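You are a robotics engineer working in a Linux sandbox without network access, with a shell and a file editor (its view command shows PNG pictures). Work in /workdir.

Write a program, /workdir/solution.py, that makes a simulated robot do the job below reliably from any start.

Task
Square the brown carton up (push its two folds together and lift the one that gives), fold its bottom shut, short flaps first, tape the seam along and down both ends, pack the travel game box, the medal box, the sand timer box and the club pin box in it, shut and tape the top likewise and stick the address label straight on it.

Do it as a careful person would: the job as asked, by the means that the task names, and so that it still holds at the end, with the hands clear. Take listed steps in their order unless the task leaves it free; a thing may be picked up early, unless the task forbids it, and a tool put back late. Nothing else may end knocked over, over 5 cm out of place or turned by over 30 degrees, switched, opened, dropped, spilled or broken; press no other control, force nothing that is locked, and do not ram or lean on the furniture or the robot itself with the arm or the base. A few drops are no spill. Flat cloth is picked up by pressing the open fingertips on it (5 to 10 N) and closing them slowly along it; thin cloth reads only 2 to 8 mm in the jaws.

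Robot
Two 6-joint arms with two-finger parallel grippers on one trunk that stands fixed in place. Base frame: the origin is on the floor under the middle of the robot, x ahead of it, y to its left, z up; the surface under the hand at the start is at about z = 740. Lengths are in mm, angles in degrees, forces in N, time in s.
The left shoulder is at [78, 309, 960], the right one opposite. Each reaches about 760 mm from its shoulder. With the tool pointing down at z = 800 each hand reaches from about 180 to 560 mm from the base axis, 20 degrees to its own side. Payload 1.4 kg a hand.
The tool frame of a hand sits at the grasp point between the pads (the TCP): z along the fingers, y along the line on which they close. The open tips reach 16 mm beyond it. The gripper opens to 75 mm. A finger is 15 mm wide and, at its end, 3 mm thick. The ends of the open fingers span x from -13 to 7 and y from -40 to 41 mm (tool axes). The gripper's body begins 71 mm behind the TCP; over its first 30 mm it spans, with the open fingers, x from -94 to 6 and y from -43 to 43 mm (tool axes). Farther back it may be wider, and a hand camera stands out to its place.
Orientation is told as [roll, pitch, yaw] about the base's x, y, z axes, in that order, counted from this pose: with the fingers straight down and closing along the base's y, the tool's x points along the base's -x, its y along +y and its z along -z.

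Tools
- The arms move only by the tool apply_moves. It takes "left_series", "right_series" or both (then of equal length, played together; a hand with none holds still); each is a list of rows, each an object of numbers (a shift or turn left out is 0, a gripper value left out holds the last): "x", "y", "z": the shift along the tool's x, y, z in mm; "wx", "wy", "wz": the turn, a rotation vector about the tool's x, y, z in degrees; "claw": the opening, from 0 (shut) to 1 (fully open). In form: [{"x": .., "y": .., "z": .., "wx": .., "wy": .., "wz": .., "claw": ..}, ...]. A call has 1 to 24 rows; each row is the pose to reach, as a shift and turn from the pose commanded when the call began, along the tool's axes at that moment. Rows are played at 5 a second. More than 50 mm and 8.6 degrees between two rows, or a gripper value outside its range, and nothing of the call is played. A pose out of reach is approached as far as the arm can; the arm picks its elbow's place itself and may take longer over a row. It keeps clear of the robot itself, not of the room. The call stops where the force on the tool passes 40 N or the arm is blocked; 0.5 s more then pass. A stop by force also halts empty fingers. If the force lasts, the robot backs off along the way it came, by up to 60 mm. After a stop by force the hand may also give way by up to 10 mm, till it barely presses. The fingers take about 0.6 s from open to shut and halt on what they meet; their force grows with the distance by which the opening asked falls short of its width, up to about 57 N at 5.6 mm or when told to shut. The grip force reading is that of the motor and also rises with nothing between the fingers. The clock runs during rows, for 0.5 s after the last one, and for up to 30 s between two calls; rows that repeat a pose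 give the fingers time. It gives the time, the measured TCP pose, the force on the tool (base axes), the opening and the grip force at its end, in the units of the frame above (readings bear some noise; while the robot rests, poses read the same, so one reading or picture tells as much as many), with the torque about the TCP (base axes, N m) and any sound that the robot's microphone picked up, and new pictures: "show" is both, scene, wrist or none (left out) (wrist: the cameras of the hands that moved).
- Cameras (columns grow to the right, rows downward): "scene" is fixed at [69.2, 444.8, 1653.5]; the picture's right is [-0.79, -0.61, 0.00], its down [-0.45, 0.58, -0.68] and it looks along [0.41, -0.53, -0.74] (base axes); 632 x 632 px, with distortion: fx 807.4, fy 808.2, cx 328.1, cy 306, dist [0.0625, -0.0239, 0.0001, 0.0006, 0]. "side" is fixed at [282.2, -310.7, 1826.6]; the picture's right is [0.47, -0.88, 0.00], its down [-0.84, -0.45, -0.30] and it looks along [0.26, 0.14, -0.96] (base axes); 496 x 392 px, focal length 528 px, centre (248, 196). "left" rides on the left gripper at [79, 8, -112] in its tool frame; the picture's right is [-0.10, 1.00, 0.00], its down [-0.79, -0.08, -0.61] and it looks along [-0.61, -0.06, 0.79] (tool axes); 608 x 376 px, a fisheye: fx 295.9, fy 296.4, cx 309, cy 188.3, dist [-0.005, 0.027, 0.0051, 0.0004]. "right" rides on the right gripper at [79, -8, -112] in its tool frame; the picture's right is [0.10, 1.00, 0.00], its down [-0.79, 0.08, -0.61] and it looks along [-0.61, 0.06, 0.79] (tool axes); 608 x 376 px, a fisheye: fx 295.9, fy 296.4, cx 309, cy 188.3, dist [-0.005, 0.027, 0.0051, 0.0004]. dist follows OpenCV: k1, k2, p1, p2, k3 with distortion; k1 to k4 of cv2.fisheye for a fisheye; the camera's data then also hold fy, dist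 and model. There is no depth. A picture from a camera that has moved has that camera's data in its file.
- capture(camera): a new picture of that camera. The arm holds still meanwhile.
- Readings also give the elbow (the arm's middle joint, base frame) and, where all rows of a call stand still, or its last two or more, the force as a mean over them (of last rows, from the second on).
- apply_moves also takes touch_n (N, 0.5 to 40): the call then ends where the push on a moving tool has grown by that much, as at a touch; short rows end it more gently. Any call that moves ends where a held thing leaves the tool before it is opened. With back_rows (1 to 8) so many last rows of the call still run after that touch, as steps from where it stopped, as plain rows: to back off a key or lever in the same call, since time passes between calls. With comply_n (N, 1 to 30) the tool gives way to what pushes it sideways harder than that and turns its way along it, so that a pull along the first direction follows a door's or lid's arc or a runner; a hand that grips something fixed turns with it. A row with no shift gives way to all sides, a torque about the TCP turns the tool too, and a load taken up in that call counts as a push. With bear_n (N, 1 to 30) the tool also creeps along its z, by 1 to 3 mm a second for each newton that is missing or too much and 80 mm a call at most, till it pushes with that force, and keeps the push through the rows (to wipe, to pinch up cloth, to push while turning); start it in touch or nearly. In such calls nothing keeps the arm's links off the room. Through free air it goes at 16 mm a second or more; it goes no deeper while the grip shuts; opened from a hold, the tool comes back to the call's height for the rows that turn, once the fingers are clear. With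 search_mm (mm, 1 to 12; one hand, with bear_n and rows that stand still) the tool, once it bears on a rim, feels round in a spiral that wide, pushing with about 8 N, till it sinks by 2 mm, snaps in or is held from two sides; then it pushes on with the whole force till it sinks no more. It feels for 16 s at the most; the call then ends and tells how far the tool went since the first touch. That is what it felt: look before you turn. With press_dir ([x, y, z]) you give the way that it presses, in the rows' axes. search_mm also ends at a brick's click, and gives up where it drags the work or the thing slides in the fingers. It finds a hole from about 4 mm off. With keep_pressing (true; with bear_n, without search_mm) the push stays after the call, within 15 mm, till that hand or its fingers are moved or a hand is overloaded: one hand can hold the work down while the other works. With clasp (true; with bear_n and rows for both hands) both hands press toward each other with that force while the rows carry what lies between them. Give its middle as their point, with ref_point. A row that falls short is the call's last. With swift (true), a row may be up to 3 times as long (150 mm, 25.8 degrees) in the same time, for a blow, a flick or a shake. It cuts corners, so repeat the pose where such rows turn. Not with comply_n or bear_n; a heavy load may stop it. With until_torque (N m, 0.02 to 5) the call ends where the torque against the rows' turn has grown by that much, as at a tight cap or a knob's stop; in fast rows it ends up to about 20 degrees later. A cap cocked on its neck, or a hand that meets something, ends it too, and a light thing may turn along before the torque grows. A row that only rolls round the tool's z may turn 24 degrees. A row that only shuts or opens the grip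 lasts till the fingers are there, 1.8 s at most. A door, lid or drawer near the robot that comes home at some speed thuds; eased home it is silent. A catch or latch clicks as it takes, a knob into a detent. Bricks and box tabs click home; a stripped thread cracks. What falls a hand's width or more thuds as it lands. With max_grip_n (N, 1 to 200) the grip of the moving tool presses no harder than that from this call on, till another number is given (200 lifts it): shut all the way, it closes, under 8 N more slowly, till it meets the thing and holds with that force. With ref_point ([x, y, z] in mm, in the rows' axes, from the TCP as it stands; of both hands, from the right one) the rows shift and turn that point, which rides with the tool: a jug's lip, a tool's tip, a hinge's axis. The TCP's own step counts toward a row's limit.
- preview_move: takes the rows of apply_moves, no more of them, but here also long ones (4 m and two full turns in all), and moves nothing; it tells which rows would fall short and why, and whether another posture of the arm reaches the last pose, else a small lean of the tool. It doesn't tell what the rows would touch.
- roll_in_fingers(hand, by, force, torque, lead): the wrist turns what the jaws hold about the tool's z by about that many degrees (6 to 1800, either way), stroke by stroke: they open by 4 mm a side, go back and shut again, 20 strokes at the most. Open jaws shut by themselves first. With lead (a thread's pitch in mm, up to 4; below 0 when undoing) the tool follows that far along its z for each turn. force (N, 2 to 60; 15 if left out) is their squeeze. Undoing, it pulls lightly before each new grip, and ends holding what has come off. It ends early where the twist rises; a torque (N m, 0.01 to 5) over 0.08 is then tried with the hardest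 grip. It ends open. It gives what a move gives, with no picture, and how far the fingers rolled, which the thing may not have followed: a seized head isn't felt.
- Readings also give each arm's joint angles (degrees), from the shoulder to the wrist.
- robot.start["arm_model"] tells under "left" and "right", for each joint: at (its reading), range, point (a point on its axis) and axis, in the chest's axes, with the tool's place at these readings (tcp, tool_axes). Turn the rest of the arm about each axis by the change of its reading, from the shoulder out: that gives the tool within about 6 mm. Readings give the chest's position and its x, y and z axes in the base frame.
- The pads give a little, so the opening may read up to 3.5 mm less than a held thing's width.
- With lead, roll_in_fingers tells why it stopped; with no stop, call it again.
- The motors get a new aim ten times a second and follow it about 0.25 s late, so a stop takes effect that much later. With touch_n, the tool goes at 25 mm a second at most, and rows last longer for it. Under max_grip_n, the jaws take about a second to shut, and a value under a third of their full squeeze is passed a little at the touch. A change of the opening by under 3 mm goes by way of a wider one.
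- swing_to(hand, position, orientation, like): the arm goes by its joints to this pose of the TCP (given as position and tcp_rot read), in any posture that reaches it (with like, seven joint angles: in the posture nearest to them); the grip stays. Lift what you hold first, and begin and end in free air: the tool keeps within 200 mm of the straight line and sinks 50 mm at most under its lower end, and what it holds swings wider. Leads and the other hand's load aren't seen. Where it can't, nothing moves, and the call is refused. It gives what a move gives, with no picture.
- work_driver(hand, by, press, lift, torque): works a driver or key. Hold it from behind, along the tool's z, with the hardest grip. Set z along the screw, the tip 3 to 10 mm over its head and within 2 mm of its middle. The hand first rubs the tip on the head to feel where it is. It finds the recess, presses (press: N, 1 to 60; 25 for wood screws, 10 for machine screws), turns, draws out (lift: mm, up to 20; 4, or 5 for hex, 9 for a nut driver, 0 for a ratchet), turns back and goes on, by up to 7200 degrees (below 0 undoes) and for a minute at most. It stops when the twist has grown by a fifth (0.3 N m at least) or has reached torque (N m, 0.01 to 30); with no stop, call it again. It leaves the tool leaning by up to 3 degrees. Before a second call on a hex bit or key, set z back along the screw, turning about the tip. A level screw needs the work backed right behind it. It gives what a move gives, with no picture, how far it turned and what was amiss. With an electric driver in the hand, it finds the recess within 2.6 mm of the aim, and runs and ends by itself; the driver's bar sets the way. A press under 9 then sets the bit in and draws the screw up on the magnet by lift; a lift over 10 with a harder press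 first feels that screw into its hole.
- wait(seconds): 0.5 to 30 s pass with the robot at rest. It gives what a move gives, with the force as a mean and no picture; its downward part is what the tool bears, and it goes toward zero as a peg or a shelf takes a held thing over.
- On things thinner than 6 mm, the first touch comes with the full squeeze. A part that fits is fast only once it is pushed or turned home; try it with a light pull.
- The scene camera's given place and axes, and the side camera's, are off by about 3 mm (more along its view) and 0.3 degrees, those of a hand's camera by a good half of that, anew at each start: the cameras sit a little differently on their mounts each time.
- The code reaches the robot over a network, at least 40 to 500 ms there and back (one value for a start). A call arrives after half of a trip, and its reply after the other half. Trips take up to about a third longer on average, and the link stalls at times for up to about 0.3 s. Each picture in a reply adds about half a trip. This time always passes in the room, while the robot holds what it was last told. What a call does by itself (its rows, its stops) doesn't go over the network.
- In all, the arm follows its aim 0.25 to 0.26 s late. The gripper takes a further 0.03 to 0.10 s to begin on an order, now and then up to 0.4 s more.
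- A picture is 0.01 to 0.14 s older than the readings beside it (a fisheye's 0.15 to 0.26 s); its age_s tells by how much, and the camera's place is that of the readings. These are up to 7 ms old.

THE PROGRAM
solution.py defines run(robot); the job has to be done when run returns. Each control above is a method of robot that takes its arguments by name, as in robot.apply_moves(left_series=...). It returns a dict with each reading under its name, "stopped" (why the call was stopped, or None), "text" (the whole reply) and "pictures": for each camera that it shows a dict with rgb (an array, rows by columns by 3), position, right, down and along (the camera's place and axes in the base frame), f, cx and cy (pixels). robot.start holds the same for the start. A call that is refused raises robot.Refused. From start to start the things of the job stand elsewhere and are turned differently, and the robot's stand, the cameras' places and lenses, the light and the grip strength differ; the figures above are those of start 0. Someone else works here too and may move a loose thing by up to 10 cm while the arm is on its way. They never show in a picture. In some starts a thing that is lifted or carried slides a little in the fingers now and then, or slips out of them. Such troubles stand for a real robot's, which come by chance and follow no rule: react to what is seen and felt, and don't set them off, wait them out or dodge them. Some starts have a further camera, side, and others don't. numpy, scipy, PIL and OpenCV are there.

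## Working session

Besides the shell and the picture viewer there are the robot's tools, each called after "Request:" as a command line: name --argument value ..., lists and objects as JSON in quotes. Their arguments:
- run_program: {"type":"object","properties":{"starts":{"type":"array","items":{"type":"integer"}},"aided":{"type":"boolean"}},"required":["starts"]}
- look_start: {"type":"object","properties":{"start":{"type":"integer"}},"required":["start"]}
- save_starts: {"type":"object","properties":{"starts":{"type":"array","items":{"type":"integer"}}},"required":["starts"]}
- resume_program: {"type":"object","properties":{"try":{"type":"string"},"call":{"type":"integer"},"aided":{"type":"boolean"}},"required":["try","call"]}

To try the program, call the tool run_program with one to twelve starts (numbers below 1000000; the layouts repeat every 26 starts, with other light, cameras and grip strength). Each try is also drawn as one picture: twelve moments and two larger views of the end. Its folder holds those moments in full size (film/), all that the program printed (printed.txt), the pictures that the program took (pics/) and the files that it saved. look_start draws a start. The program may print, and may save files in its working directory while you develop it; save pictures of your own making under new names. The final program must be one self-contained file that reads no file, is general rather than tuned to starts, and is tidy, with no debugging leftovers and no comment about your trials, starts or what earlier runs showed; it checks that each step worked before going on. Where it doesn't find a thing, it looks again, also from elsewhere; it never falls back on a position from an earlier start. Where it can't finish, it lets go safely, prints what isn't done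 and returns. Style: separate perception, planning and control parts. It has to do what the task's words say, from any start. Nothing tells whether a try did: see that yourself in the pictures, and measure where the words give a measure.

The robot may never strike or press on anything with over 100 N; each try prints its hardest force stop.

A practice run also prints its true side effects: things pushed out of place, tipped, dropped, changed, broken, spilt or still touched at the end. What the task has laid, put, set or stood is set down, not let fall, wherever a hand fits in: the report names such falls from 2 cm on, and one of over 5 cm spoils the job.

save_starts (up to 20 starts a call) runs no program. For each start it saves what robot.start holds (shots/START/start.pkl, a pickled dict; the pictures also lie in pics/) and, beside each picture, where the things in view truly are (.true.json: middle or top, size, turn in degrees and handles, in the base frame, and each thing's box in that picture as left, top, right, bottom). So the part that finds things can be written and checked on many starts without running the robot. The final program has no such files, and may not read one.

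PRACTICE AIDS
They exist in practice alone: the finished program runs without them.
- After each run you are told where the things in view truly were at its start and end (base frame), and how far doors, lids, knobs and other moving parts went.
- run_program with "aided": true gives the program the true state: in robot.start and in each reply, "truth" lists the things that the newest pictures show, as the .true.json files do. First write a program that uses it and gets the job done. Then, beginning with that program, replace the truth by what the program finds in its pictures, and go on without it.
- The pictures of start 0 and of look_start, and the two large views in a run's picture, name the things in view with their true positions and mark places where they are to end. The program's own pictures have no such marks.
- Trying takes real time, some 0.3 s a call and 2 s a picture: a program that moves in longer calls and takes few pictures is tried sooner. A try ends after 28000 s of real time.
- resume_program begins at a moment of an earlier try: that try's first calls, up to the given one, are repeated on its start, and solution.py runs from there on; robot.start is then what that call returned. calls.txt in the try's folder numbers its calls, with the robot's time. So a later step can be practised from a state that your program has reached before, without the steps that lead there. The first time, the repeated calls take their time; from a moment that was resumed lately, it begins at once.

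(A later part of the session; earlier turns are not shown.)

```bash
cd /workdir; sed -n 150,614p p/c_perception.py
```

```text
            self.masks[colour] = cv2.morphologyEx(mask, cv2.MORPH_CLOSE, np.ones((7, 7), np.uint8)) > 0
        return self.masks[colour]

    def edge_distances(self):
        """For each direction, how far each pixel is from an edge that runs that way."""
        if self.edge_maps is None:
            dx, dy = (cv2.Sobel(self.log, cv2.CV_32F, a, b) * 125 for a, b in ((1, 0), (0, 1)))
            edges = cv2.Canny(dx.astype(np.int16), dy.astype(np.int16), 18, 32, L2gradient=True) > 0
            across = np.degrees(np.arctan2(2 * (dx * dy).sum(2), (dx * dx - dy * dy).sum(2))) / 2
            self.edge_maps = np.stack([
                np.uint8(np.minimum(250, cv2.distanceTransform(
                    np.uint8(~edges | (np.abs(wrap(across - 180 * k / DIRECTIONS, 180)) > 22)), cv2.DIST_L2, 3) * 4))
                for k in range(DIRECTIONS)])
        return self.edge_maps

    def normals(self, points, directions):
        """In the picture, the unit normals of edges through these points."""
        run = unit(self.project(points + directions) - self.project(points))
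        return np.stack([run[:, 1], -run[:, 0]], -1)

    def edge_score(self, pixels, normals, slack):
        """How well edges expected at these pixels (a set or a stack of sets) are borne out, within slack pixels."""
        rows, columns, seen = self.lookup(pixels)
        kind = np.round(np.arctan2(normals[:, 1], normals[:, 0]) / math.pi * DIRECTIONS).astype(int) % DIRECTIONS
        miss = self.edge_distances()[kind, rows, columns] / (4 * slack)
        return (seen * (np.maximum(0, 1 - miss * miss) - 0.25)).sum(-1)

    def colour_score(self, pixels, colour):
        rows, columns, seen = self.lookup(pixels)
        return (seen * (self.coloured(colour)[rows, columns] - 0.5)).sum(-1)

    def nearest_edges(self, pixels, normals, radius):
        """How far along its normal the best edge lies from each pixel; NaN where there is none."""
        steps = np.arange(-radius - 1.5, radius + 1.6, 0.5)
        line = pixels[:, None] + normals[:, None] * steps[:, None]
        sideways = normals[:, None, ::-1] * [1, -1]
        profile = sum(cv2.remap(self.log, np.float32(line + aside * sideways), None, cv2.INTER_LINEAR,
                                borderMode=cv2.BORDER_REPLICATE) for aside in (-1.5, 0, 1.5)) / 3
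        strength = norm(profile[:, 4:] - profile[:, :-4])
        before, here, after = strength[:, :-2], strength[:, 1:-1], strength[:, 2:]
        steps = steps[3:-3]
        peaks = (here >= before) & (here > after) & (here > 0.055) & self.lookup(line[:, 3:-3])[2]
        merit = peaks * np.minimum(here, 0.2) * np.exp(-(steps / radius) ** 2)
        best = np.arange(len(pixels)), merit.argmax(1)
        fraction = (before - after)[best] / np.minimum((before - 2 * here + after)[best], -1e-6)
        return np.where(merit[best] > 0, steps[best[1]] + 0.25 * fraction, np.nan)


# =============================================================================
# PERCEPTION: matching shapes to pictures
# =============================================================================
def box_outline(box, eye, step):
    """Points and directions, in a box's frame, along the edges that show from the eye."""
    eye, half = apply(inv(box.T), eye), box.half
    points, directions = [np.zeros((0, 3))], [np.zeros((0, 3))]
    if box.round:
        radial = level(np.arange(0, 360, math.degrees(step / half[0])))
        for end in (-1, 1):
            shown = radial[(radial @ eye > half[0]) | (end * eye[2] > half[2])]
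            if end * eye[2] > 0 or half[2] > 4:
                points.append(shown * half[0] + end * half[2] * Z)
                directions.append(np.cross(Z, shown))
        return np.vstack(points), np.vstack(directions)
    for k, sign_i, sign_j in itertools.product(range(3), (-1, 1), (-1, 1)):
        i, j, count = (k + 1) % 3, (k + 2) % 3, int(2 * half[k] / step)
        faces = int(sign_i * eye[i] > half[i]) + int(sign_j * eye[j] > half[j])
        if count > 1 and (faces == 1 or (faces == 2 and min(half[i], half[j]) > 4)):
            line = np.tile(half, (count, 1))
            line[:, k] *= (2 * np.arange(count) + 1) / count - 1
            line[:, [i, j]] *= sign_i, sign_j
            points.append(line)
            directions.append(np.tile(np.eye(3)[k], (count, 1)))
    return np.vstack(points), np.vstack(directions)


def hidden(boxes, eye, points):
    """Which points some box hides from the eye."""
    frames = np.array([box.T for box in boxes])
    halves = np.array([box.half * ([0.8, 0.8, 1] if box.round else 1) - 0.15 for box in boxes])[:, None]
    start = (eye - frames[:, None, :3, 3]) @ frames[:, :3, :3]
    way = (points - eye) @ frames[:, :3, :3] + 1e-9
    a, b = (-halves - start) / way, (halves - start) / way
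    enter, leave = np.minimum(a, b).max(2), np.maximum(a, b).min(2)
    return np.any((enter < leave) & (enter < 0.999) & (leave > 0), 0)


Outline = namedtuple("Outline", "points directions parts")


def outline(thing, view, screens=(), pitch=7.0):
    """The visible edges of a thing, sampled about every pitch pixels. Screens are boxes that may hide them."""
    boxes = thing.boxes()
    edges = [box_outline(box, view.eye, np.clip(pitch / view.pixels_per_mm(box.T[:3, 3]), 3, 2 * pitch)) for box in boxes]
    points = np.vstack([apply(box.T, p) for box, (p, _) in zip(boxes, edges)])
    directions = np.vstack([d @ box.T[:3, :3].T for box, (_, d) in zip(boxes, edges)])
    parts = np.concatenate([np.full(len(p), i) for i, (p, _) in enumerate(edges)])
    shown = ~hidden([*boxes, *screens], view.eye, points)
    for i, box in enumerate(boxes):
        if not box.round:
            shown &= (parts == i) | np.any(np.abs(apply(inv(box.T), points)) > box.half + 0.3, 1)
    return Outline(points[shown], directions[shown], parts[shown])


def paint(thing):
    """Points on a thing, by the colour that they should have."""
    def patch(half, z=0.0, count=5):
        x, y = grid(*[np.linspace(-h, h, count) for h in half])
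        return np.column_stack([x, y, z + 0 * x])

    if isinstance(thing, Item):
        spots = {ITEM_COLOURS[thing.name]: patch(thing.size[:2] / 2 - 4, thing.size[2] / 2 - 2)}
    elif isinstance(thing, Gun):
        ring = Gun.ROLL + 24 * Z + 46 * level(np.arange(0, 360, 20))
        spots = {"orange": ring, "red": np.vstack([Gun.HANDLE + patch((55, 4), 12), Gun.ROLL + patch((18, 18), 25, 3)])}
    elif isinstance(thing, Label):
        beside = [[x, y, -1] for x in range(0, 90, 15) for y in (-46, 46)] + [[70, y, -1] for y in range(-30, 31, 12)]
        spots = {"white": patch(Label.HALF[:2] - 4), "black": np.array(beside, float)}
    else:
        spots = {"brown": np.vstack([apply(box.T, patch(0.7 * box.half[:2], count=2)) for box in thing.parts()])}
    return {colour: apply(thing.T, points) for colour, points in spots.items()}


def scores(thing, views, shifts, slack, screens=()):
    """How well the views bear the thing out at each of these shifts, within slack mm."""
    total = np.zeros(len(shifts))
    spots = paint(thing)
    for view in views:
        points, directions, _ = outline(thing, view, screens, pitch=10.0)
        total += view.edge_score(view.project(points + shifts[:, None]), view.normals(points, directions),
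                                 1.5 + slack * view.pixels_per_mm(points))
        total += sum(view.colour_score(view.project(p + shifts[:, None]), colour) for colour, p in spots.items())
    return total


def sweep(thing, views, reach, step, turns, screens=()):
    """The thing where it matches best, shifted by up to reach and turned by one of the turns; and its score."""
    x, y = grid(*[np.arange(-reach, reach + 0.1, step)] * 2)
    shifts = np.column_stack([x, y, 0 * x])[np.hypot(x, y) <= reach + step / 2]
    options = [thing.nudged({"rz": turn}) for turn in turns]
    table = np.array([scores(option, views, shifts, step, screens) for option in options])
    i, j = np.unravel_index(table.argmax(), table.shape)
    return options[i].changed(T=shifted(options[i].T, shifts[j])), table[i, j]


def best_of(options, views, slack, screens=()):
    return max(options, key=lambda option: scores(option, views, np.zeros((1, 3)), slack, screens)[0])


def edge_equations(thing, keys, view, radius, screens):
    """Misses of a thing's edges in a view, and their slopes for the thing's keys and the camera's errors."""
    points, directions, parts = outline(thing, view, screens)
    seen = view.lookup(view.project(points))[2]
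    points, directions, parts = points[seen], directions[seen], parts[seen]
    if not len(points):
        return np.zeros(0), np.zeros((0, len(keys))), np.zeros((0, len(view.calibration.of(view.camera))))
    pixels, normals = view.project(points), view.normals(points, directions)
    pull = np.column_stack([((view.project(points + 0.1 * e) - pixels) * normals).sum(1) * 10 for e in np.eye(3)])
    back = np.array([inv(box.T) for box in thing.boxes()])
    by_thing = np.zeros((len(points), len(keys)))
    for column, key in enumerate(keys):
        motion = (np.array([box.T for box in thing.nudged({key: 0.1}).boxes()]) @ back)[parts]
        moved = np.einsum("nij,nj->ni", motion[:, :3, :3], points) + motion[:, :3, 3]
        by_thing[:, column] = ((moved - points) * pull).sum(1) * 10
    by_camera = [pull @ view.T[:3, :3], np.radians(np.cross(points - view.eye, pull) @ view.T[:3, :3])]
    if view.camera in HANDS:
        anchors, lines = view.posture(view.camera).joint_lines()
        by_joint = np.radians((np.cross(points[:, None] - anchors, pull[:, None]) * lines).sum(2))
        by_camera.append(by_joint @ view.calibration.basis(view.joints[view.camera]))
    return view.nearest_edges(pixels, normals, radius), by_thing, -np.hstack(by_camera)


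def refine(things, spreads, views, radii, screens=(), calibrate=False):
    """Least squares on the edges of things in all views.

    spreads tells for each thing what may change, and by about how much. With calibrate, the calibration is fitted
    along with them; it is then still to be accepted.
    """
    things, calibration = list(things), views[0].calibration
    own = ((0.8, 0.12), (0.4, 0.04)) if calibrate else ((2.0, 0.25), (0.7, 0.06))
    priors = [vec(*spread.values()) for spread in spreads] + [np.repeat(own[view.camera not in HANDS], 3) for view in views]
    ends = np.cumsum([0] + [len(prior) for prior in priors])
    block, shared = [slice(a, b) for a, b in zip(ends, ends[1:])], slice(ends[-1], None)
    firmness = block_diag(np.diag(np.concatenate(priors) ** -2), calibration.accepted[1] * (1 if calibrate else 1e8))
    origin = calibration.accepted[0] if calibrate else calibration.errors
    state = np.concatenate([np.zeros(ends[len(things)]), *[view.own_error for view in views], calibration.errors - origin])
    for radius in radii:
        misses, slopes = [], []
        for (i, thing), (k, view) in itertools.product(enumerate(things), enumerate(views)):
            others = [box for other in things if other is not thing for box in other.boxes()]
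            miss, by_thing, by_camera = edge_equations(thing, list(spreads[i]), view, radius, [*screens, *others])
            slope = np.zeros((len(miss), len(state)), np.float32)
            slope[:, block[i]], slope[:, block[k - len(views)]] = by_thing, by_camera[:, :6]
            slope[:, shared][:, Calibration.PARTS[view.camera]] = by_camera
            misses.append(miss[np.isfinite(miss)])
            slopes.append(slope[np.isfinite(miss)])
        miss, slope, step = np.concatenate(misses), np.vstack(slopes).astype(float), 0 * state
        for scale in np.maximum(1.0, radius / vec(1, 2, 3, 4)):
            weighted = slope.T * (0.15 / (1 + ((miss - slope @ step) / scale) ** 2) ** 2)
            normal = weighted @ slope + firmness
            step = np.linalg.solve(normal, weighted @ miss - firmness @ state)
        state = state + step
        things = [thing.nudged(dict(zip(spread, step[block[i]]))) for i, (thing, spread) in enumerate(zip(things, spreads))]
        if calibrate:
            calibration.errors = origin + state[shared]
            calibration.firmness = np.linalg.inv(np.linalg.inv(normal)[shared, shared])
        for k, view in enumerate(views):
            view.own_error = state[block[k - len(views)]]
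            view.update(remask=False)
    return things


def support(thing, views, screens=(), parts=None):
    """The share of a thing's visible outline (or of some of its parts') that lies on edges, and how much is visible."""
    found = visible = 0
    for view in views:
        points, directions, owners = outline(thing, view, screens)
        seen = view.lookup(view.project(points))[2] & (True if parts is None else np.isin(owners, parts))
        if seen.any():
            miss = view.nearest_edges(view.project(points[seen]), view.normals(points[seen], directions[seen]), 4)
            found += np.sum(np.abs(miss) < 1.2 + 0.8 * view.pixels_per_mm(points[seen]))
            visible += seen.sum()
    return found / max(visible, 1), visible


def align(hand, things, views):
    """A first guess at an arm's joint errors: those that put the things' outlines on the edges in its views."""
    views = [view for view in views if view.camera == hand]
    outlines = [[np.vstack(field) for field in zip(*(outline(thing, view, pitch=12.0)[:2] for thing in things))]
                for view in views]
    random = np.random.default_rng(0)
    mean, covariance = np.zeros(6), np.diag((1.5 * Calibration.JOINT_SPREAD) ** 2)
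    for slack, count in ((16, 2000), (12, 600), (9, 400), (7, 300), (5, 300), (4, 300)):
        errors = random.multivariate_normal(mean, covariance, count)
        total = sum(view.edge_score(view.project(points, view.camera_pose(errors)), view.normals(points, directions), slack)
                    for view, (points, directions) in zip(views, outlines))
        elite = errors[np.argsort(-total)[:25]]
        mean, covariance = elite.mean(0), 1.3 * np.cov(elite.T)
    views[0].calibration.of(hand)[6:12] += mean


# =============================================================================
# PERCEPTION: finding things
# =============================================================================
FINE = (7, 5, 4, 3, 3)


def map_points(height):
    x, y = np.meshgrid(MAP_X, MAP_Y, indexing="ij")
    return np.stack([x, y, np.full(x.shape, height)], -1)


def colour_map(views, colour, height, screens=()):
    """Over the table at this height: the share of the views that show the colour; NaN where none sees."""
    hits = looks = 0
    points = map_points(height)
    for view in views:
        rows, columns, seen = view.lookup(view.project(points))
        if screens:
            seen[seen] = ~hidden([box._replace(half=box.half + 5, round=False) for box in screens], view.eye, points[seen])
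        hits, looks = hits + (seen & view.coloured(colour)[rows, columns]), looks + seen
    return np.where(looks > 0, hits / np.maximum(looks, 1), np.nan)


def peaks(chart, size, count):
    """The middles of the strongest blobs of about this size in a map."""
    smooth = cv2.GaussianBlur(np.float32(np.nan_to_num(chart)), (0, 0), size / 3 / CELL)
    top = (smooth == cv2.dilate(smooth, np.ones((9, 9), np.uint8))) & (smooth > max(0.08, 0.4 * smooth.max()))
    return [(MAP_X[i], MAP_Y[j]) for i, j in np.argwhere(top)[np.argsort(-smooth[top])[:count]]]


def tint(thing, views, screens=()):
    """The share of the visible spots on a thing that have its colours."""
    hits = looks = 0
    for view, (colour, points) in itertools.product(views, paint(thing).items()):
        rows, columns, seen = view.lookup(view.project(points))
        if screens:
            seen &= ~hidden(screens, view.eye, points)
        hits, looks = hits + (seen & view.coloured(colour)[rows, columns]).sum(), looks + seen.sum()
    return hits / max(looks, 1)


def confirmed(guesses, views, reach, turns, screens=()):
    """The best match near the guesses, refined; None if the views do not bear it out."""
    matches = sorted((sweep(guess, views, reach, 4, turns, screens) for guess in guesses), key=lambda match: -match[1])
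    for match, _ in matches:
        thing, = refine([match], [match.spread()], views, FINE, screens)
        share, visible = support(thing, views, screens)
        if share > 0.5 and visible > 15 and tint(thing, views, screens) > 0.33:
            return thing
    return None


def find_flat_carton(views):
    """The flat carton, anywhere on the table, with its longer top wall on the right."""
    middle = Carton(460, -240, -60)
    carton, _ = sweep(middle, views, 260, 13, range(-75, 76, 6))
    return confirmed([carton], views, 16, range(-6, 7, 2))


def find_gun(views, screens=(), floors=()):
    top = TABLE + 2 * Gun.HEIGHT - 5
    hub, roll = (np.nan_to_num(colour_map(views, colour, top)) for colour in ("red", "orange"))
    chart = cv2.GaussianBlur(hub, (0, 0), 4) * cv2.GaussianBlur(roll, (0, 0), 8) * 8
    guesses = []
    for x, y in peaks(chart, 30, 2) + peaks(np.maximum(hub, roll) ** 2, 90, 1 if floors else 0):
        for down in Gun.DOWNS if floors else Gun.DOWNS[:1]:
            guesses.append(best_of([Gun.fallen(down, x, y, yaw) for yaw in range(0, 360, 4)], views, 8, screens))
    return confirmed(guesses, views, 20 if floors else 12, (-6, -3, 0, 3, 6), screens=screens)


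def find_label(views, screens=()):
    height = TABLE + Label.HEIGHT
    white, black = (np.nan_to_num(colour_map(views, colour, height)) for colour in ("white", "black"))
    wood = np.nan_to_num(colour_map(views, "brown", height))
    chart = 40 * np.prod([cv2.GaussianBlur(m, (0, 0), size) for m, size in ((white, 4), (black, 10), (wood, 22))], 0)
    guesses = [sweep(Label(on_table(x, y, height, 0)), views, 40, 8, range(-60, 61, 8), screens)[0]
               for x, y in peaks(chart, 30, 3)]
    return confirmed(guesses, views, 8, (-4, -2, 0, 2, 4), screens)


def find_item(name, views, screens=(), floors=()):
    a, b, c = Item.SIZES[name]
    guesses = []
    for size, floor in itertools.product({(a, b, c), (a, c, b), (b, c, a)} if floors else [(a, b, c)], floors or [TABLE]):
        for x, y in peaks(colour_map(views, ITEM_COLOURS[name], floor + size[2] - 10, screens), size[1], 2):
            item = Item(name, on_table(x, y, floor + size[2] / 2, 0), size)
            guesses.append(sweep(item, views, 30, 6, range(0, 180, 10), screens)[0])
    return confirmed(guesses, views, 4, (-4, 0, 4), screens=screens)


def find(name, views, screens=(), floors=()):
    """The gun, the label or an item, anywhere on the table; None if it is not to be seen.

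    For a thing that may have fallen, and so may lie any way up, floors gives the heights of what it may lie on.
    """
    if name == LABEL:
        return find_label(views, screens)
    return find_gun(views, screens, floors) if name == GUN else find_item(name, views, screens, floors)


def shows_label(label, views):
    """The share of the label that is in view and white, in the view that shows the most."""
    x, y = grid(range(-16, 37, 13), (-18, 0, 18))
    rows_columns_seen = [view.lookup(view.project(apply(label.T, np.column_stack([x, y, 0 * x])))) for view in views]
    return max(np.mean(seen & view.coloured("white")[rows, columns]) for view, (rows, columns, seen) in zip(views, rows_columns_seen))


def rescan(carton, loose, views, screens):
    """The carton with each of its loose angles, in turn, at another of its values if the views clearly show that."""
    for key, values in loose.items():
        options = [carton] + [carton.skewed(a) if key == "skew" else carton.bent({key: a}) for a in values]
        merits = vec(*[scores(option, views, np.zeros((1, 3)), 3, screens)[0] for option in options])
        carton = options[merits.argmax()] if merits.max() > merits[0] + 5 else carton
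    return carton


def candidates(guesses, views, screens, loose):
    """Groups of rough matches, each with the trust that it deserves: as expected, at another skew, and moved."""
    def near(guess):
        return sweep(guess, views, 16, 4, range(-8, 9, 4), screens)[0]

    yield 1.3, [near(guess) for guess in guesses]
    if "skew" in loose:
        matches = [sweep(guesses[0].skewed(skew), views, 132, 11, (-6, 0, 6), screens) for skew in loose["skew"]]
        yield 1.15, [near(match) for match, _ in sorted(matches, key=lambda match: -match[1])[:3]]
    yield 1.0, [near(sweep(guess, views, 135, 9, range(-42, 43, 6), screens)[0]) for guess in guesses]


def locate(guesses, views, screens=(), loose=None):
    """A thing close to one of the guesses or, if it has been moved, a hand's length from there; None if it is not.

    loose gives the values that its angles may have, as far as they are not known.
    """
    loose, best, most = loose or {}, None, 0
    for trust, matches in candidates(guesses, views, screens, loose):
        for match in matches:
            for view in views:
                view.reset()
            thing, = refine([match], [match.spread(loose)], views, (10, 8) * bool(match.angles) + FINE, screens)
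            other = rescan(thing, loose, views, screens)
            if other is not thing:
                thing, = refine([other], [other.spread(loose)], views, FINE, screens)
            share, visible = support(thing, views, screens)
            merit = trust * visible * (share - 0.35)
            #D log(f"   locate {trust} {thing.centre} {thing.yaw:.1f} support {share:.2f}/{visible} tint {tint(thing, views, screens):.2f}", {k if k == "skew" else k[0]: round(thing.angles[k]) for k in thing.spread(loose) if k not in RIGID})
            if share > thing.LEAST_SUPPORT and visible > 15 and tint(thing, views, screens) > 0.33 and merit > most:
                best, most, errors = thing, merit, [view.own_error for view in views]
                sure = share > thing.LEAST_SUPPORT + 0.17
        if best and sure:
            break
    if best:
        for view, error in zip(views, errors):
            view.reset(error)
    return best


def learn_from(things, spreads, views, screens=()):
    """Fit the calibration along with things that were found, and keep it if the views then agree well."""
    calibration = views[0].calibration
    fitted = refine(things, spreads, views, (4, 4, 3, 3), screens, calibrate=True)
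    if support(fitted[0], views, screens)[0] > 0.6:
        calibration.accept()
        return fitted
    calibration.revert()
    return things


def locate_held(thing, tool, views):
    """A thing between the fingers: where it is meant to be, unless it has clearly slid along them or turned."""
    def fitted(guess, spread):
        for view in views:
            view.reset()
        match, = refine([guess], [dict.fromkeys(RIGID, spread)], views, FINE)
        return match, support(match, views)[0]

    kept, share = fitted(thing, 1.5)
    #D log(f"   held as meant: {share:.2f}")
    if share > 0.8:
        return kept
    x, z = grid(*[range(-24, 25, 4)] * 2)
    shifts = np.column_stack([x, 0 * x, z]) @ tool[:3, :3].T
    turns = np.arange(-32, 33, 4)
    options = [thing.changed(T=tool @ pose(R=rotation(turn * Y)) @ inv(tool) @ thing.T) for turn in turns]
    table = np.array([scores(option, views, shifts, 3) for option in options]) - 0.15 * np.add.outer(np.abs(turns), norm(shifts))
    table[np.outer(np.abs(turns), norm(shifts)) > 50] = -np.inf        # both at once are hard to tell from neither
    i, j = np.unravel_index(table.argmax(), table.shape)
    slid, better = fitted(options[i].changed(T=shifted(options[i].T, shifts[j])), 2.0)
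    #D log(f"   held: turn {turns[i]} shift {x[j]},{z[j]} support {better:.2f}")
    return slid if better > max(0.68, share + 0.15) else kept if share > 0.6 else thing


def find_table(views, screens):
    """The table's front edge, where its top is bare, and what stands at its back."""
    share = colour_map(views, "brown", TABLE, screens)
    bare = cv2.morphologyEx(np.uint8(~(share < 0.6)), cv2.MORPH_OPEN, np.ones((3, 3), np.uint8)) > 0
    ahead = (MAP_Y > -550) & (MAP_Y < 250)
    edge = MAP_X[np.argmax((share[:, ahead] > 0.5).sum(1) > 1.5 * (share[:, ahead] < 0.5).sum(1) + 10)]
    over_table = bare[(MAP_X > edge + 20) & (MAP_X < edge + 200)].mean(0) > 0.7
    covered = cv2.blur(np.float32((share < 0.7) & over_table), (5, 5)) > 0.5
    standing = cv2.morphologyEx(np.uint8(covered), cv2.MORPH_OPEN, np.ones((7, 15), np.uint8)) * (MAP_X > edge + 200)[:, None]
    walls = []
    for first in range(0, len(MAP_Y), 10):
        rows = standing[:, first:first + 10].any(1)
        if rows.any():
            walls.append(Box(pose([MAP_X[rows.argmax()] + 150, MAP_Y[first] + 22.5, TABLE]), vec(155, 30, 260)))
    return Table(edge, bare, walls)


def calibrate(views):
    """Fit the arms' and cameras' errors to views of the flat carton from many sides; give the carton."""
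    views[0].calibration.revert()
    fixed = [view for view in views if view.camera not in HANDS]
    carton = find_flat_carton(fixed) or find_flat_carton(views)
    if carton is None:
        return None
    for hand in HANDS:
        align(hand, [carton], views)
    for radii in ((12, 9, 7), (7, 5, 4, 3)):
        for view in views:
            view.update()
        carton, = refine([carton], [carton.spread()], views, radii, calibrate=True)
    agreed = all(support(carton, [view for view in views if view.camera == hand])[0] > 0.6 for hand in HANDS)
    return carton if agreed else None
```

```bash
cd /workdir; cat p/e_strokes.py
```

```text
# =============================================================================
# PLANNING: choosing how to hold the hand
# =============================================================================
DIRECTIONS_DOWN = vec(*[(tilt, azimuth) for tilt in range(0, 91, 10)
                        for azimuth in np.linspace(0, 360, max(1, round(36 * sin(tilt))), endpoint=False)]).T
ORIENTATIONS = (axes(mix(-Z, level(DIRECTIONS_DOWN[1]), DIRECTIONS_DOWN[0]), y=level(DIRECTIONS_DOWN[1] + 90))[:, None]
                @ np.array([rotation(roll * Z) for roll in range(0, 360, 15)])).reshape(-1, 3, 3)
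ROOM_WANTED, ROOM_NEEDED, MARGIN_WANTED, MARGIN_NEEDED = 14.0, 5.0, 16.0, 4.0
PARKED = vec(-15, -30, 115, 70, 90, 0)                          # joint angles that keep an arm out of the other's way
EYE, SIGHT = vec(79, 0, -112), unit(vec(-0.49, 0, 0.87))        # a hand's camera, and its clearest line of sight


def turned(axis, degrees):
    """Rotations about an axis."""
    return Rotation.from_rotvec(np.multiply.outer(degrees, axis), degrees=True).as_matrix()


def slant(R, direction):
    """The angle between the fingers and a direction."""
    return np.degrees(np.arccos(np.clip(R[..., 2] @ direction, -1, 1)))


def reach(p, R, point=TIP, force=0 * Z):
    """The aim that brings a point of the tool to p."""
    return Aim(pose(p - (R * point[..., None, :]).sum(-1), R), np.asarray(force, float), point)


def touch(p, R, way, force=0.0):
    """The aim at which the fingertips touch a surface at p, and press it this way."""
    return reach(p, R, TIP + np.clip(6 * way @ R, -1, 1) * vec(5.5, 3, 0), force * way)


def working_shape(hand, opening):
    """The hand's shape for a stroke: toward their tips, the fingers may come ever nearer to things."""
    fingers = np.vstack(finger_points(opening))
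    fingers[:, 3] = -np.maximum(0, ROOM_WANTED - 0.2 * (TIP[2] - fingers[:, 2]))
    return np.vstack([fingers, palm_balls(hand, opening)])


Choice = namedtuple("Choice", "index cost arm")


def choose(hand, stages, cost, opening=0.0, other_arm=(), needed=ROOM_NEEDED):
    """The cheapest of many ways to do a stroke, allowing for joint limits and for room.

    Each stage is an aim, which holds one pose for each way, and the boxes that are about then. The result also has
    the arm's balls at each stage, and other_arm is the same of the other arm.
    """
    q = joint_angles(hand, np.stack([aim.T for aim, _ in stages], 1))
    margin = joint_margin(q).min(1)
    cost = np.where(margin > MARGIN_NEEDED, cost + 1.5 * np.maximum(0, MARGIN_WANTED - margin), np.inf)
    order, shape = np.argsort(cost)[:np.isfinite(cost).sum()], working_shape(hand, opening)
    best, least = None, np.inf
    for first in range(0, len(order), 60):
        ways = order[first:first + 60]
        room = np.full(len(ways), ROOM_WANTED)
        for k, (_, boxes) in enumerate(stages):
            open_ = (room > needed) & (cost[ways] + 3 * (ROOM_WANTED - room) < least)
            ways, room = ways[open_], room[open_]
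            if len(ways):
                room = np.minimum(room, room_of(hand, q[ways, k], shape, boxes, other_arm[k % len(other_arm)] if len(other_arm) else ()))
        for way, total in zip(ways, np.where(room > needed, cost[ways] + 3 * (ROOM_WANTED - room), np.inf)):
            best, least = (way, total) if total < least else (best, least)
    if best is None:
        raise Trouble(f"the {hand} hand has no room or no reach")
    #D LAST.append((hand, int(least), int(margin[best]), int(min(room_of(hand, q[best, k][None], shape, b, other_arm[k % len(other_arm)] if len(other_arm) else ())[0] for k, (_, b) in enumerate(stages)))))
    return Choice(best, least, whole_arm(hand, q[best], hand_balls(hand, opening)))


def cheapest(options, plan, enough=None):
    """The option whose plan costs least, and that plan. The search may end once there are enough plans."""
    plans, trouble = [], Trouble("there is no way to do it")
    for option in options:
        try:
            plans.append((option, plan(option)))
        except Trouble as failure:
            trouble = failure
        if len(plans) == enough:
            break
    if not plans:
        raise trouble
    return min(plans, key=lambda pair: pair[1].cost)


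#D LAST = []
def viewpoint(hand, target, way, span, near, boxes, other_arm):
    """An aim from which a hand's camera sees the target from about this far and this way, near some joint angles."""
    R = ORIENTATIONS[ORIENTATIONS @ SIGHT @ way > cos(50)]
    R, spans = np.concatenate([R] * 3), np.repeat(span * vec(0.85, 1, 1.2), len(R))
    aim = Aim(pose(target - spans[:, None] * (R @ SIGHT) - R @ EYE, R))
    cost = (60 * (1 - R @ SIGHT @ way) + np.abs(spans / span - 1) * 30
            + np.nan_to_num(norm((joint_angles(hand, aim.T) - near) * JOINT_WEIGHT)) / 25)
    wide = [box._replace(half=box.half + 30) for box in boxes if box is not TRUNK] + [TRUNK]
    return Aim(aim.T[choose(hand, [(aim, wide)], cost, FULL_OPENING, [other_arm], needed=12).index])


# =============================================================================
# PLANNING: strokes on the carton
# =============================================================================
TABLE_FRICTION = 0.27
PAD_SLANT = 31.0                                                # at a greater slant, a fingertip touches with its slippery side


def apart(one, other):
    """How far a thing's rim is from where it is at another place."""
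    return norm((one.centre - other.centre)[:2]) + 2.5 * abs(wrap(one.yaw - other.yaw))


def between(start, goal, share):
    """The carton part of the way from one place on the table to another."""
    x, y, _ = (1 - share) * start.centre + share * goal.centre
    return start.at(x, y, start.yaw + share * wrap(goal.yaw - start.yaw))


class Slide:
    """Two fingertips press on the carton's top and draw it over the table."""

    def __init__(self, carton, goal, boxes):
        if carton.flat:
            left = 90 - wrap(goal.yaw - carton.yaw) / 2 - carton.yaw
            spots, self.force, self.above = [85 * level(left), 105 * level(left + 25), 110 * level(left + 45)], 3.5, 40.0
        elif carton.lying:
            spots, self.force, self.above = [-85 * X], 1.5, 35.0
        else:
            springy = min(carton.angles[wall, UPPER] for wall in LONG) < 85
            spots, self.force, self.above = [vec(-80, 22, 0)], 7.0 if springy else 3.0, 65.0 if springy else 35.0
        places = [between(carton, goal, share) for share in (0, 0.5, 1)]
        R = ORIENTATIONS[slant(ORIENTATIONS, -Z) < 41]

        def plan(spot):
            self.spots = {hand: SIDE[hand] * spot + (carton.top - carton.centre[2]) * Z for hand in HANDS}
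            chosen, total, arm = {}, 0.0, ()
            for hand in HANDS:
                stages = [(self.aim(hand, place, R=R).off(up * Z), boxes) for place in places for up in (0, self.above)]
                cost = 25 * (slant(R, -Z) > PAD_SLANT) + np.abs(slant(R, -Z) - 20) / 3 + 15 * SIDE[hand] * R[:, 1, 2]
                index, cost, arm = choose(hand, stages, cost, other_arm=arm)
                chosen[hand], total = R[index], total + cost
            return Choice((self.spots, chosen), total + 8 * (spot is not spots[0]), arm)

        self.spots, self.R = cheapest(spots, plan)[1].index

    def aim(self, hand, carton, before=None, R=None):
        aim = touch(apply(carton.T, self.spots[hand]), self.R[hand] if R is None else R, -Z, self.force)
        if before is None:
            return aim
        way = unit(apply(carton.T, self.spots[hand]) - apply(before.T, self.spots[hand]))
        return aim.pressing(aim.force + TABLE_FRICTION * (self.force + 0.5) * way)


class Dragging:
    """One hand pinches an upright flap from above and draws the standing carton over the table."""

    OPENING, BITE, ABOVE = 44.0, 24.0, 46.0

    def __init__(self, carton, goal, walls, boxes, hands=HANDS, other_arm=()):
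        options = grid(range(-50, 51, 10), (-1, 1), (-30, 0, 30))
        places = [between(carton, goal, share) for share in (0, 0.5, 1)]

        def plan(option):
            hand, self.wall = option
            stages = [(self.aim(place, up, options), boxes + [box for name, box in zip(place.panels(), place.boxes()) if name != (self.wall, UPPER)])
                      for place in places for up in (0, self.ABOVE)]
            cost = np.abs(options[0]) / 6 + np.abs(options[2]) / 10 + 10 * (self.wall in SHORT)
            return choose(hand, stages, cost, self.OPENING, other_arm)

        (self.hand, self.wall), choice = cheapest(itertools.product(hands, walls), plan)
        self.style, self.arm = [option[choice.index] for option in options], choice.arm

    def aim(self, carton, up=0.0, style=None):
        lean, flip, aside = style or self.style
        p, out, inward = carton.flap_point(self.wall, carton.angles[self.wall, UPPER], FLAP - self.BITE)
        R = turned(inward, lean) @ axes(-out, y=np.multiply.outer(flip, inward))
        return reach(p + BOARD / 2 * inward + up * Z + np.multiply.outer(aside, np.cross(out, inward)), R)


class Squaring:
    """The left fingers stop the fold that lies on the table; the right ones push the other fold and lift it.

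    The flat carton gives only to a push right on the folds' lines, so the push begins with the fingertips' corners.
    """

    OPEN, BACKED, OVER = 40, 100, 140
    FORCES = vec(2, 7, 20, 30, 40, 50, 60, 72, 86), vec(12, 16, 16, 13, 11, 9, 7.5, 6, 5)

    def __init__(self, carton, boxes):
        lean, flip = grid(range(-20, 51, 5), (-1, 1))
        self.style, self.cost, arm = {}, 0.0, ()
        for hand in ("right", "left"):
            skews = (2, 45, 90, self.BACKED) + ((self.OVER,) if hand == "right" else ())
            stages = [(self.aim(hand, carton, skew, style=(lean, flip)), boxes + carton.skewed(skew).boxes()) for skew in skews]
            stages.append((stages[0][0].off(40 * Z - 16 * SIDE[hand] * carton.T[:3, 0]), boxes))
            choice = choose(hand, stages, np.abs(lean) / 2, other_arm=arm)
            self.style[hand], arm = (lean[choice.index], flip[choice.index]), choice.arm
            self.cost += choice.cost

    @staticmethod
    def folds(carton, skew):
        """The inner corners of the left fold and of the right one."""
        corner = vec(LENGTH / 2 + WIDTH / 2 * cos(skew), 0, WIDTH / 2 * sin(skew))
        return apply(carton.skewed(skew).T, [-corner, corner])

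    def aim(self, hand, carton, skew, share=1.0, style=None):
        """The aim at this skew, with a share of the force that it takes."""
        lean, flip = style or self.style[hand]
        along, (low, high) = carton.T[:3, 0], self.folds(carton, skew)
        way = unit(low - high)
        force = share * np.interp(skew, *self.FORCES) * way
        tilt = np.interp(skew, (40, 80), (33, 48)) if hand == "left" else np.interp(skew, (12, 40, 90), (25, 0, -25))
        R = turned(along, lean) @ axes(mix(-Z, SIDE[hand] * along, tilt), y=np.multiply.outer(flip, along))
        if hand == "left":
            foot = touch(low - 4 * along - BOARD * Z, R, -Z)
            return foot.pressing(-force * [1, 1, 0] * (skew <= 90) - 3 * Z)
        onto_cheek = np.interp(skew, (20, 45), (0, 1))
        point = TIP - 1.5 * X - 7 * onto_cheek * Z - (3 + 2 * onto_cheek) * np.multiply.outer(flip, Y)
        if skew > 90:
            return reach(high + along + 3 * Z, R, point, share * (-0.7 * along - np.interp(skew, (100, 115), (4.5, 3)) * Z))
        return reach(high - (BOARD * onto_cheek - 3) * way, R, point, force + share * np.interp(skew, (2, 7, 20, 30), (0, 0.5, 0.5, -1)) * Z)


def rolling(carton, goal):
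    """The carton on its way to a goal: lifted, moved while it rolls with its near side going up, and set down."""
    places, lift = [], 20.0
    for share in np.linspace(0, 1, 13):
        T = between(carton, goal, share).T @ pose(R=rotation(-90 * share * X))
        lowest = min(box.T[2, 3] - np.abs(box.T[2, :3]) @ box.half for box in carton.changed(T=T).boxes())
        places.append(carton.changed(T=shifted(T, (TABLE + lift - lowest) * Z)))
    return [carton, *places, carton.changed(T=shifted(places[-1].T, -lift * Z))]


class Clasping:
    """The hands clasp the carton by its short walls: two left fingertips steer it, the shut right ones are a pivot.

    Unless tape keeps the carton square, the left fingertips lie along the wall's width, which does.
    """

    FORCE = 6.0

    def __init__(self, carton, goal, boxes, taped=False):
        path = rolling(carton, goal)
        places = [path[0], *path[1:-1:4], path[-1]]
        self.opening = {"left": 62.0 if taped else 72.0, "right": 0.0}
        self.R, self.cost, arm = {}, 0.0, ()
        for hand in ("right", "left"):
            if hand == "left":
                spin, tilt = grid(range(0, 360, 15), range(-30, 31, 10))
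                line, astray = mix(Y, Z, spin), np.abs(wrap(spin - 90 * carton.lying, 180))
                R = axes(mix(X, np.cross(X, line), tilt), y=line)
                cost = np.abs(tilt) / 6 + (astray / 8 if taped else np.where(astray < 50, astray / 4, np.inf))
            else:
                R = rotation(90 * Y) @ ORIENTATIONS[slant(ORIENTATIONS, -Z) < PAD_SLANT]
                cost = slant(R, -X) / 4
            stages = [(self.aim(hand, place, R=R), boxes + place.boxes()) for place in places]
            stages += [(self.aim(hand, place, back=30, R=R), boxes) for place in (path[0], path[-1])]
            choice = choose(hand, stages, cost, self.opening[hand], arm)
            self.R[hand], arm = R[choice.index], choice.arm
            self.cost += choice.cost

    def aim(self, hand, carton, share=0.0, back=0.0, lifted=False, R=None):
        frame = carton.T[:3, :3] if hand == "left" else rotation(carton.yaw * Z)
        way = SIDE[hand] * carton.T[:3, 0]
        aim = touch(carton.centre - (HALF_LENGTH + back) * way, frame @ (self.R[hand] if R is None else R), way)
        return aim.pressing(share * self.FORCE * way + 0.5 * Z * lifted)


class Folding:
    """One hand folds a flap while the other backs the carton from the opposite side.

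    One of them, the fork, uses both open fingertips so that the carton cannot swing round. It folds last.
    While nothing else keeps the carton square, only the grip of the pads does.
    """

    RADIUS = 61.0

    def __init__(self, carton, walls, boxes, floppy=False):
        self.wall = dict(zip(HANDS, walls))
        self.fork, self.torque, self.last = ("left", 290.0, 100) if walls == SHORT else ("right", 430.0, 90)
        self.opening = {self.fork: FULL_OPENING, OTHER[self.fork]: 0.0}
        self.backing_height = {self.fork: 25.0 if carton.angles[self.wall[self.fork], UPPER] < 12 else -12.0, OTHER[self.fork]: -12.0}
        self.style, self.cost, arm = {}, 0.0, ()
        for hand in (self.fork, OTHER[self.fork]):
            def stages(style, *moments):
                return [(self.aim(hand, carton, angle, radius, back=back, style=style),
                         boxes + carton.folded([self.wall[hand]], angle).boxes()) for angle, radius, back in moments]

            inward = carton.flap_point(self.wall[hand], 0, 0)[2]
            tilt, flip = grid(range(30, 76, 5), (-1, 1))
            R = axes(mix(-Z, inward, tilt), y=np.multiply.outer(flip, np.cross(Z, inward)))
            R = R if hand == self.fork else ORIENTATIONS[slant(ORIENTATIONS, inward) < 95]
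            cost = np.abs(slant(R, inward) - 42) / 3 + np.abs(slant(R, -Z) - 48) / 3
            ending = stages((R, 0 * R[:, 0]), (self.last, None, 0), (75, None, 0))
            last = R[choose(hand, ending, cost, self.opening[hand], arm[:1]).index]
            turns = rotation_vector(last.T @ R)
            cost = np.abs(slant(R, inward) - (22 if floppy else 40)) / 2 + norm(turns) / 4
            cost += 60 * (floppy & (slant(R, inward) > PAD_SLANT - 3))
            moments = (0, None, 0), (0, None, 25), (30, None, 0), (55, None, 0), (0, self.backing_height[hand], 0)
            choice = choose(hand, stages((last, turns), *moments), cost, self.opening[hand], arm)
            self.style[hand], arm = (last, turns[choice.index]), [choice.arm[4]] * 4 + [choice.arm[3]]
            self.cost += choice.cost / 2

    def aim(self, hand, carton, angle, radius=None, force=0.0, back=0.0, style=None):
        last, turn = style or self.style[hand]
        R = last @ Rotation.from_rotvec(turn * np.interp(angle, (25, 80), (1, 0)), degrees=True).as_matrix()
        p, _, way = carton.flap_point(self.wall[hand], angle, radius or self.RADIUS)
        return touch(p - back * way, R, way, force)

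    def clasp(self, carton, force=0.0, back=0.0):
        return {hand: self.aim(hand, carton, 0, self.backing_height[hand], force, back) for hand in HANDS}

    def aims(self, pusher, carton, angle, share=0.0, back=0.0):
        force, backer = share * self.torque / self.RADIUS, OTHER[pusher]
        return {pusher: self.aim(pusher, carton, angle, force=force, back=back),
                backer: self.aim(backer, carton, 0, self.backing_height[backer], 0.9 * force * max(0, cos(angle)), back)}


class Creasing:
    """The fingers straddle a short wall, take its flap down and pinch it toward the wall, so that it stays folded."""

    WIDE, NARROW, DEPTH, ABOVE = 64.0, 14.0, 36.0, 64.0

    def __init__(self, carton, wall, boxes):
        self.wall = wall
        options = grid(range(-40, 41, 5), (-1, 1), range(-40, 41, 10))
        about = boxes + [box for name, box in zip(carton.panels(), carton.boxes()) if name not in (wall, (wall, UPPER))]
        stages = [(self.aim(carton, height, self.WIDE, 8, style=options), about) for height in (-self.DEPTH, self.ABOVE)]
        cost = np.abs(options[0]) / 4 + np.abs(options[2]) / 4
        self.hand, choice = cheapest(HANDS, lambda hand: choose(hand, stages, cost, self.WIDE))
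        self.style = [option[choice.index] for option in options]

    def aim(self, carton, height, opening, gap=0.0, force=0.0, style=None):
        """The aim with the tips at this height over the hinge and the outer finger this gap from the wall."""
        lean, flip, aside = style or self.style
        hinge, _, inward = carton.flap_point(self.wall, 0, 0)
        R = turned(inward, lean) @ axes(-Z, y=np.multiply.outer(flip, inward))
        p = hinge + height * Z + (opening / 2 - gap) * inward + np.multiply.outer(aside, carton.T[:3, 1])
        return reach(p, R, force=-force * Z)


class Holding:
    """The left hand keeps the lid down and the carton in its place for taping."""

    OPENING, FORCE = 60.0, 11.5

    def __init__(self, carton, boxes):
        tilt, flip = grid(range(30, 66, 5), (-1, 1))
        R = axes(mix(-Z, carton.T[:3, 0], tilt), y=np.multiply.outer(flip, carton.T[:3, 1]))
        stages = [(self.across(carton, up, R=R), boxes + carton.folded(WALLS, 90).boxes()) for up in (0, 70)]
        self.R = R[choose("left", stages, np.abs(tilt - 47) / 2, self.OPENING).index]

    def across(self, carton, up=0.0, force=0.0, R=None):
        """A fingertip on each long flap, near the end at which the tape arrives last."""
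        return touch(lid_point(carton, -75, 0, up), self.R if R is None else R, -Z, force)

    def plan_aside(self, carton, boxes, gun_arm):
        R = ORIENTATIONS[(slant(ORIENTATIONS, -Z) > 25) & (slant(ORIENTATIONS, -Z) < 81)]
        index, *spots = grid(range(len(R)), (-50, -20, 10), (56,))
        R = R[index.astype(int)]
        stages = [(self.aside(carton, up, style=(R, *spots)), boxes + carton.folded(WALLS, 90).boxes()) for up in (0, 25)]
        q = joint_angles("left", stages[0][0].T)
        crowding, usable = np.zeros(len(q)), joint_margin(q) > MARGIN_NEEDED          # the robot keeps its arms well apart
        crowding[usable] = np.maximum(0, 70 - room_to_balls(Posture("left", q[usable]).balls(), gun_arm[::3]))
        cost = slant(R, -Z) / 10 + np.abs(spots[0] + 20) / 10 + crowding
        i = choose("left", stages, cost, other_arm=[gun_arm], needed=3).index
        #D log("   aside", R[i][:, 2], spots[0][i], round(crowding[i]), LAST[-1])
        self.style = R[i], *[spot[i] for spot in spots]

    def aside(self, carton, up=0.0, force=0.0, style=None):
        """The shut fingertips on the far flap, beside the tape's way."""
        R, along, across = style or self.style
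        return touch(lid_point(carton, along, across, up), R, -Z, force)


def lid_point(carton, along, across, up=0.0):
    offset = np.multiply.outer(along, carton.T[:3, 0]) + np.multiply.outer(across, carton.T[:3, 1])
    return vec(*carton.centre[:2], carton.lid + up) + offset


def roller_aim(carton, grasp, along, up, lean, force=(0.0, 0.0)):
    """The aim that puts the roller of the held gun over the seam. Along and force are counted toward the left.

    With no lean the gun hangs straight down; with a lean its handle is ahead of the roller.
    """
    way = -carton.T[:3, 0]
    x, y = -mix(Z, way, lean), mix(-way, Z, lean)
    R = np.column_stack([x, y, np.cross(x, y)]) @ grasp[:3, :3]
    return reach(lid_point(carton, -along, 0, up), R, apply(inv(grasp), Gun.ROLLER), force[0] * way + force[1] * Z)
```

```bash
cd /workdir; grep -n "def joint_angles" -A48 p/a_geometry.py; sed -n '/^def work_zone/,$p' p/f_placing.py; sed -n 1,150p p/c_perception.py | grep -n "COLOUR" -A14 | head -60
```

```text
191:def joint_angles(hand, T):
192-    """The joint angles for tool poses; NaN out of reach."""
193-    R, z = T[..., :3, :3], T[..., :3, 2]
194-    wrist = T[..., :3, 3] + R @ WRIST_IN_TOOL - ARM_BASE[hand]
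195-    azimuth = np.degrees(np.arctan2(wrist[..., 1], wrist[..., 0]))
196-    out = level(azimuth)
197-    aside = np.degrees(np.arcsin(np.clip((z * level(azimuth + 90)).sum(-1), -1, 1)))
198-    pitch = np.degrees(np.arctan2(z[..., 2], (z * out).sum(-1)))
199-    ahead = norm(wrist[..., :2]) - SHOULDER_OUT - WRIST_LINK * cos(pitch)
200-    above = wrist[..., 2] - WRIST_LINK * sin(pitch)
201-    cosine = (ahead ** 2 + above ** 2 - UPPER_ARM ** 2 - FOREARM ** 2) / (2 * UPPER_ARM * FOREARM)
202-    bend = np.degrees(np.arccos(np.where(np.abs(cosine) <= 1, cosine, np.nan)))
203-    upper = np.degrees(np.arctan2(above, ahead) + np.arctan2(FOREARM * sin(bend), UPPER_ARM + FOREARM * cosine))
204-    unrolled = mix(out, Z, pitch - 90)
205-    roll = np.degrees(np.arctan2((R[..., 0] * np.cross(z, unrolled)).sum(-1), (R[..., 0] * unrolled).sum(-1)))
206-    side = SIDE[hand]
207-    return np.stack([-side * azimuth, 90 - upper, bend + FOREARM_BEND, wrap(upper - bend - FOREARM_BEND - pitch),
208-                     90 + side * aside, -side * roll], -1)
209-
210-
211-def joint_margin(q):
212-    """Degrees left to the nearest joint limit; negative out of reach."""
213-    return np.nan_to_num(np.minimum(q - JOINT_LOW, JOINT_HIGH - q).min(-1), nan=-90.0)
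214-
215-
216-class Posture:
217-    """An arm at some joint angles (or at a stack of them)."""
218-
219-    def __init__(self, hand, q):
220-        self.side = SIDE[hand]
221-        out, self.normal = level(-self.side * q[..., 0]), level(90 - self.side * q[..., 0])
222-        upper = 90 - q[..., 1]
223-        fore = upper - q[..., 2]
224-        pitch = fore - q[..., 3]
225-        self.base = ARM_BASE[hand] + 0 * out
226-        self.shoulder = self.base + SHOULDER_OUT * out
227-        self.elbow = self.shoulder + UPPER_ARM * mix(out, Z, upper)
228-        self.crook = self.elbow + CROOK * mix(out, Z, fore + 90)
229-        self.hinge = self.elbow + FOREARM * mix(out, Z, fore + FOREARM_BEND)
230-        self.link, self.over = mix(out, Z, pitch), mix(out, Z, pitch + 90)
231-        self.wrist = self.hinge + WRIST_LINK * self.link
232-        z = mix(self.link, self.normal, self.side * (q[..., 4] - 90))
233-        R = axes(z, x=mix(-self.over, np.cross(self.over, z), -self.side * q[..., 5]))
234-        self.tool = pose(self.wrist - R @ WRIST_IN_TOOL, R)
235-
236-    def joint_lines(self):
237-        """A point on each joint's axis, and that axis."""
238-        points = [self.base, self.shoulder, self.elbow, self.hinge, self.wrist, self.wrist]
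239-        lines = [-self.side * Z + 0 * self.base, self.normal, self.normal, self.normal, self.side * self.over,
def work_zone(place):
    return zone(place, 165, 175, 128, 128)


def work_place(carton, label, table, boxes):
    """The standing carton at a place where all the work on it is in reach."""
    x, y, yaw = grid(range(385, 481, 10), range(-280, -159, 15), (-55, -50, -46))
    standing = carton.skewed(90).rolled()
    for i in np.argsort(np.hypot(1.3 * (x - 405), y + 220) + 3 * np.abs(yaw + 50)):
        place = standing.at(x[i], y[i], yaw[i])
        if x[i] > table.edge + 88 and room_between([zone(place, 120, 120, 115, 115)], boxes) > 5:
            upright = place.folded(WALLS, 90, LOWER).resting()
            try:
                Labelling(label, upright.folded(WALLS, 90), boxes)
                for stage in (place, upright):
                    Folding(stage.folded(SHORT, 90), LONG, boxes)
                    Folding(stage, SHORT, boxes)
                return place
            except Trouble:
                continue
    raise Trouble("there is no room to work")


def turning_place(place, table, boxes):
    """The standing carton close to the work place, where the hands can roll it in any of its ways."""
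    dx, dy, yaw = grid(range(-15, 61, 15), range(-30, 76, 15), (-85, -90, -95))

    def plan(i):
        spot = place.at(place.centre[0] + dx[i], place.centre[1] + dy[i], yaw[i])
        if room_between(turning_zones(spot)[:1], boxes) < 5:
            raise Trouble("there is no room to turn the carton")
        shut = spot.folded(WALLS, 90)
        plans = [Clasping(stage, spot, boxes, taped=True) for stage in (shut, shut.rolled())] + [Clasping(spot.rolled(), spot, boxes)]
        plans.append(Folding(spot, SHORT, boxes, floppy=True))
        Slide(place.folded(WALLS, 90), spot, boxes)
        return Choice(spot, max(plan.cost for plan in plans) + effort[i] / 5, ())

    effort = np.hypot(dx, dy - 45) + 2 * np.abs(yaw + 90)
    return cheapest(np.argsort(effort), plan, enough=4)[1].index


def turning_zones(spot):
    """What the carton and the low left hand pass over."""
    return [zone(spot, 135, 135, 130, 130), zone(spot, 330, 0, 35, 75)]


def shadow(place):
    """Where the carton would keep the hands from an item."""
    return zone(place.at(*place.centre[:2], -90), 200, 400, -90, 500)


def track(carton, goal):
    """What the flat carton passes over on its way to a goal."""
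    return [zone(between(carton, goal, share), 188, 188, 126, 126) for share in np.linspace(1, 0, 6)]


def squaring_zones(flat, spot):
    """What the carton passes over from the squaring place on to the turning place, and what the hands do."""
    return ([zone(between(flat.skewed(90), spot, share), 115, 115, 128, 128) for share in np.linspace(0, 1, 5)]
            + [zone(flat, 205, 205, 60, 60), zone(flat, 300, 0, 110, 75)])


def next_stop(carton, goal, boxes):
    """Where to slide the flat carton first: to the goal if that way is free, or else to a place from which it is."""
    least = min(4, room_between(track(carton, goal)[-1:], boxes) - 2)
    dx, dy = grid(range(-120, 41, 40), range(-120, 121, 30))
    stops = [carton.at(carton.centre[0] + dx[i], carton.centre[1] + dy[i], carton.yaw) for i in np.argsort(np.hypot(dx, dy))[1:]]
    for stop in [goal, *stops]:
        if room_between(track(carton, stop) + track(stop, goal), boxes) > least:
            return stop
    raise Trouble("there is no way for the flat carton")


def squaring_place(carton, spot, table, boxes):
    """The flat carton where it can be squared up (where it lies, if that will do), and its next stop on the way."""
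    dx, dy, yaw = grid(range(-140, 61, 20), range(-120, 161, 20), (carton.yaw, -100, -94, -88, -82))
    effort = np.hypot(dx, dy) + 2 * np.abs(wrap(yaw - carton.yaw))
    effort[effort < 30] *= 20
    for i in np.argsort(effort):
        flat = carton.at(carton.centre[0] + dx[i], carton.centre[1] + dy[i], yaw[i])
        if not -104 < flat.yaw < -72 or Squaring.folds(flat, 2)[:, 0].min() < table.edge + 70:
            continue
        if room_between(squaring_zones(flat, spot)[:-1] + track(flat, flat)[:int(effort[i] > 0)], boxes) < 4:
            continue
        with contextlib.suppress(Trouble):
            if Clasping(flat.skewed(90), spot, boxes).cost + Squaring(flat, boxes).cost < (50 if effort[i] else 75):
                return flat, next_stop(carton, flat, boxes)
    raise Trouble("there is no room to square the carton")


5:COLOURS = {
6-    "green": lambda u, v, bright: (u < -0.22) & (v < 0.1) & (bright > 25),
7-    "blue": lambda u, v, bright: (v > 0.18) & (u < 0) & (bright > 25),
8-    "red": lambda u, v, bright: (u > 0.55) & (u > 0.35 - 0.75 * v) & (bright > 35),
9-    "yellow": lambda u, v, bright: (v < -0.68) & (u < 0.08 - 0.23 * v) & (bright > 50),
10-    "orange": lambda u, v, bright: (v < -0.66) & (u > 0.08 - 0.23 * v) & (u < 0.35 - 0.75 * v) & (bright > 60),
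11-    "brown": lambda u, v, bright: (v < -0.17) & (v > -1.0) & (u > 0.03) & (u < 0.65) & (bright > 25),
12-    "white": lambda u, v, bright: (np.abs(u) < 0.16) & (np.abs(v) < 0.2) & (bright > 130),
13-    "black": lambda u, v, bright: (np.abs(u) < 0.3) & (np.abs(v) < 0.4) & (bright < 85),
14-}
15:ITEM_COLOURS = {"travel game box": "green", "medal box": "blue", "sand timer box": "yellow", "club pin box": "red"}
16-DIRECTIONS = 8
17-
18-
19-class Calibration:
20-    """The errors of the cameras and the arms as far as they are known, and how firmly they are known.
21-
22-    Each camera is off its mount by a shift and a turn. Each joint is off its reading by an angle that varies slowly
23-    with that reading.
24-    """
25-
26-    PARTS = {"left": slice(0, 24), "right": slice(24, 48), "scene": slice(48, 54), "side": slice(54, 60)}
27-    MIDDLE, JOINT_SPREAD = vec(0, 0, 100, 40, 90, 0), vec(1, 1, 1, 2, 2, 3)
28-    HAND_SPREAD = vec(1.5, 1.5, 3, 0.17, 0.17, 0.17, *JOINT_SPREAD, *[0.55] * 12)
29-    FIXED_SPREAD = vec(3, 3, 5, 0.3, 0.3, 0.3)
--
149:            mask = np.uint8(COLOURS[colour](red - green, blue - green, smooth.max(2)))
150-            self.masks[colour] = cv2.morphologyEx(mask, cv2.MORPH_CLOSE, np.ones((7, 7), np.uint8)) > 0
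```

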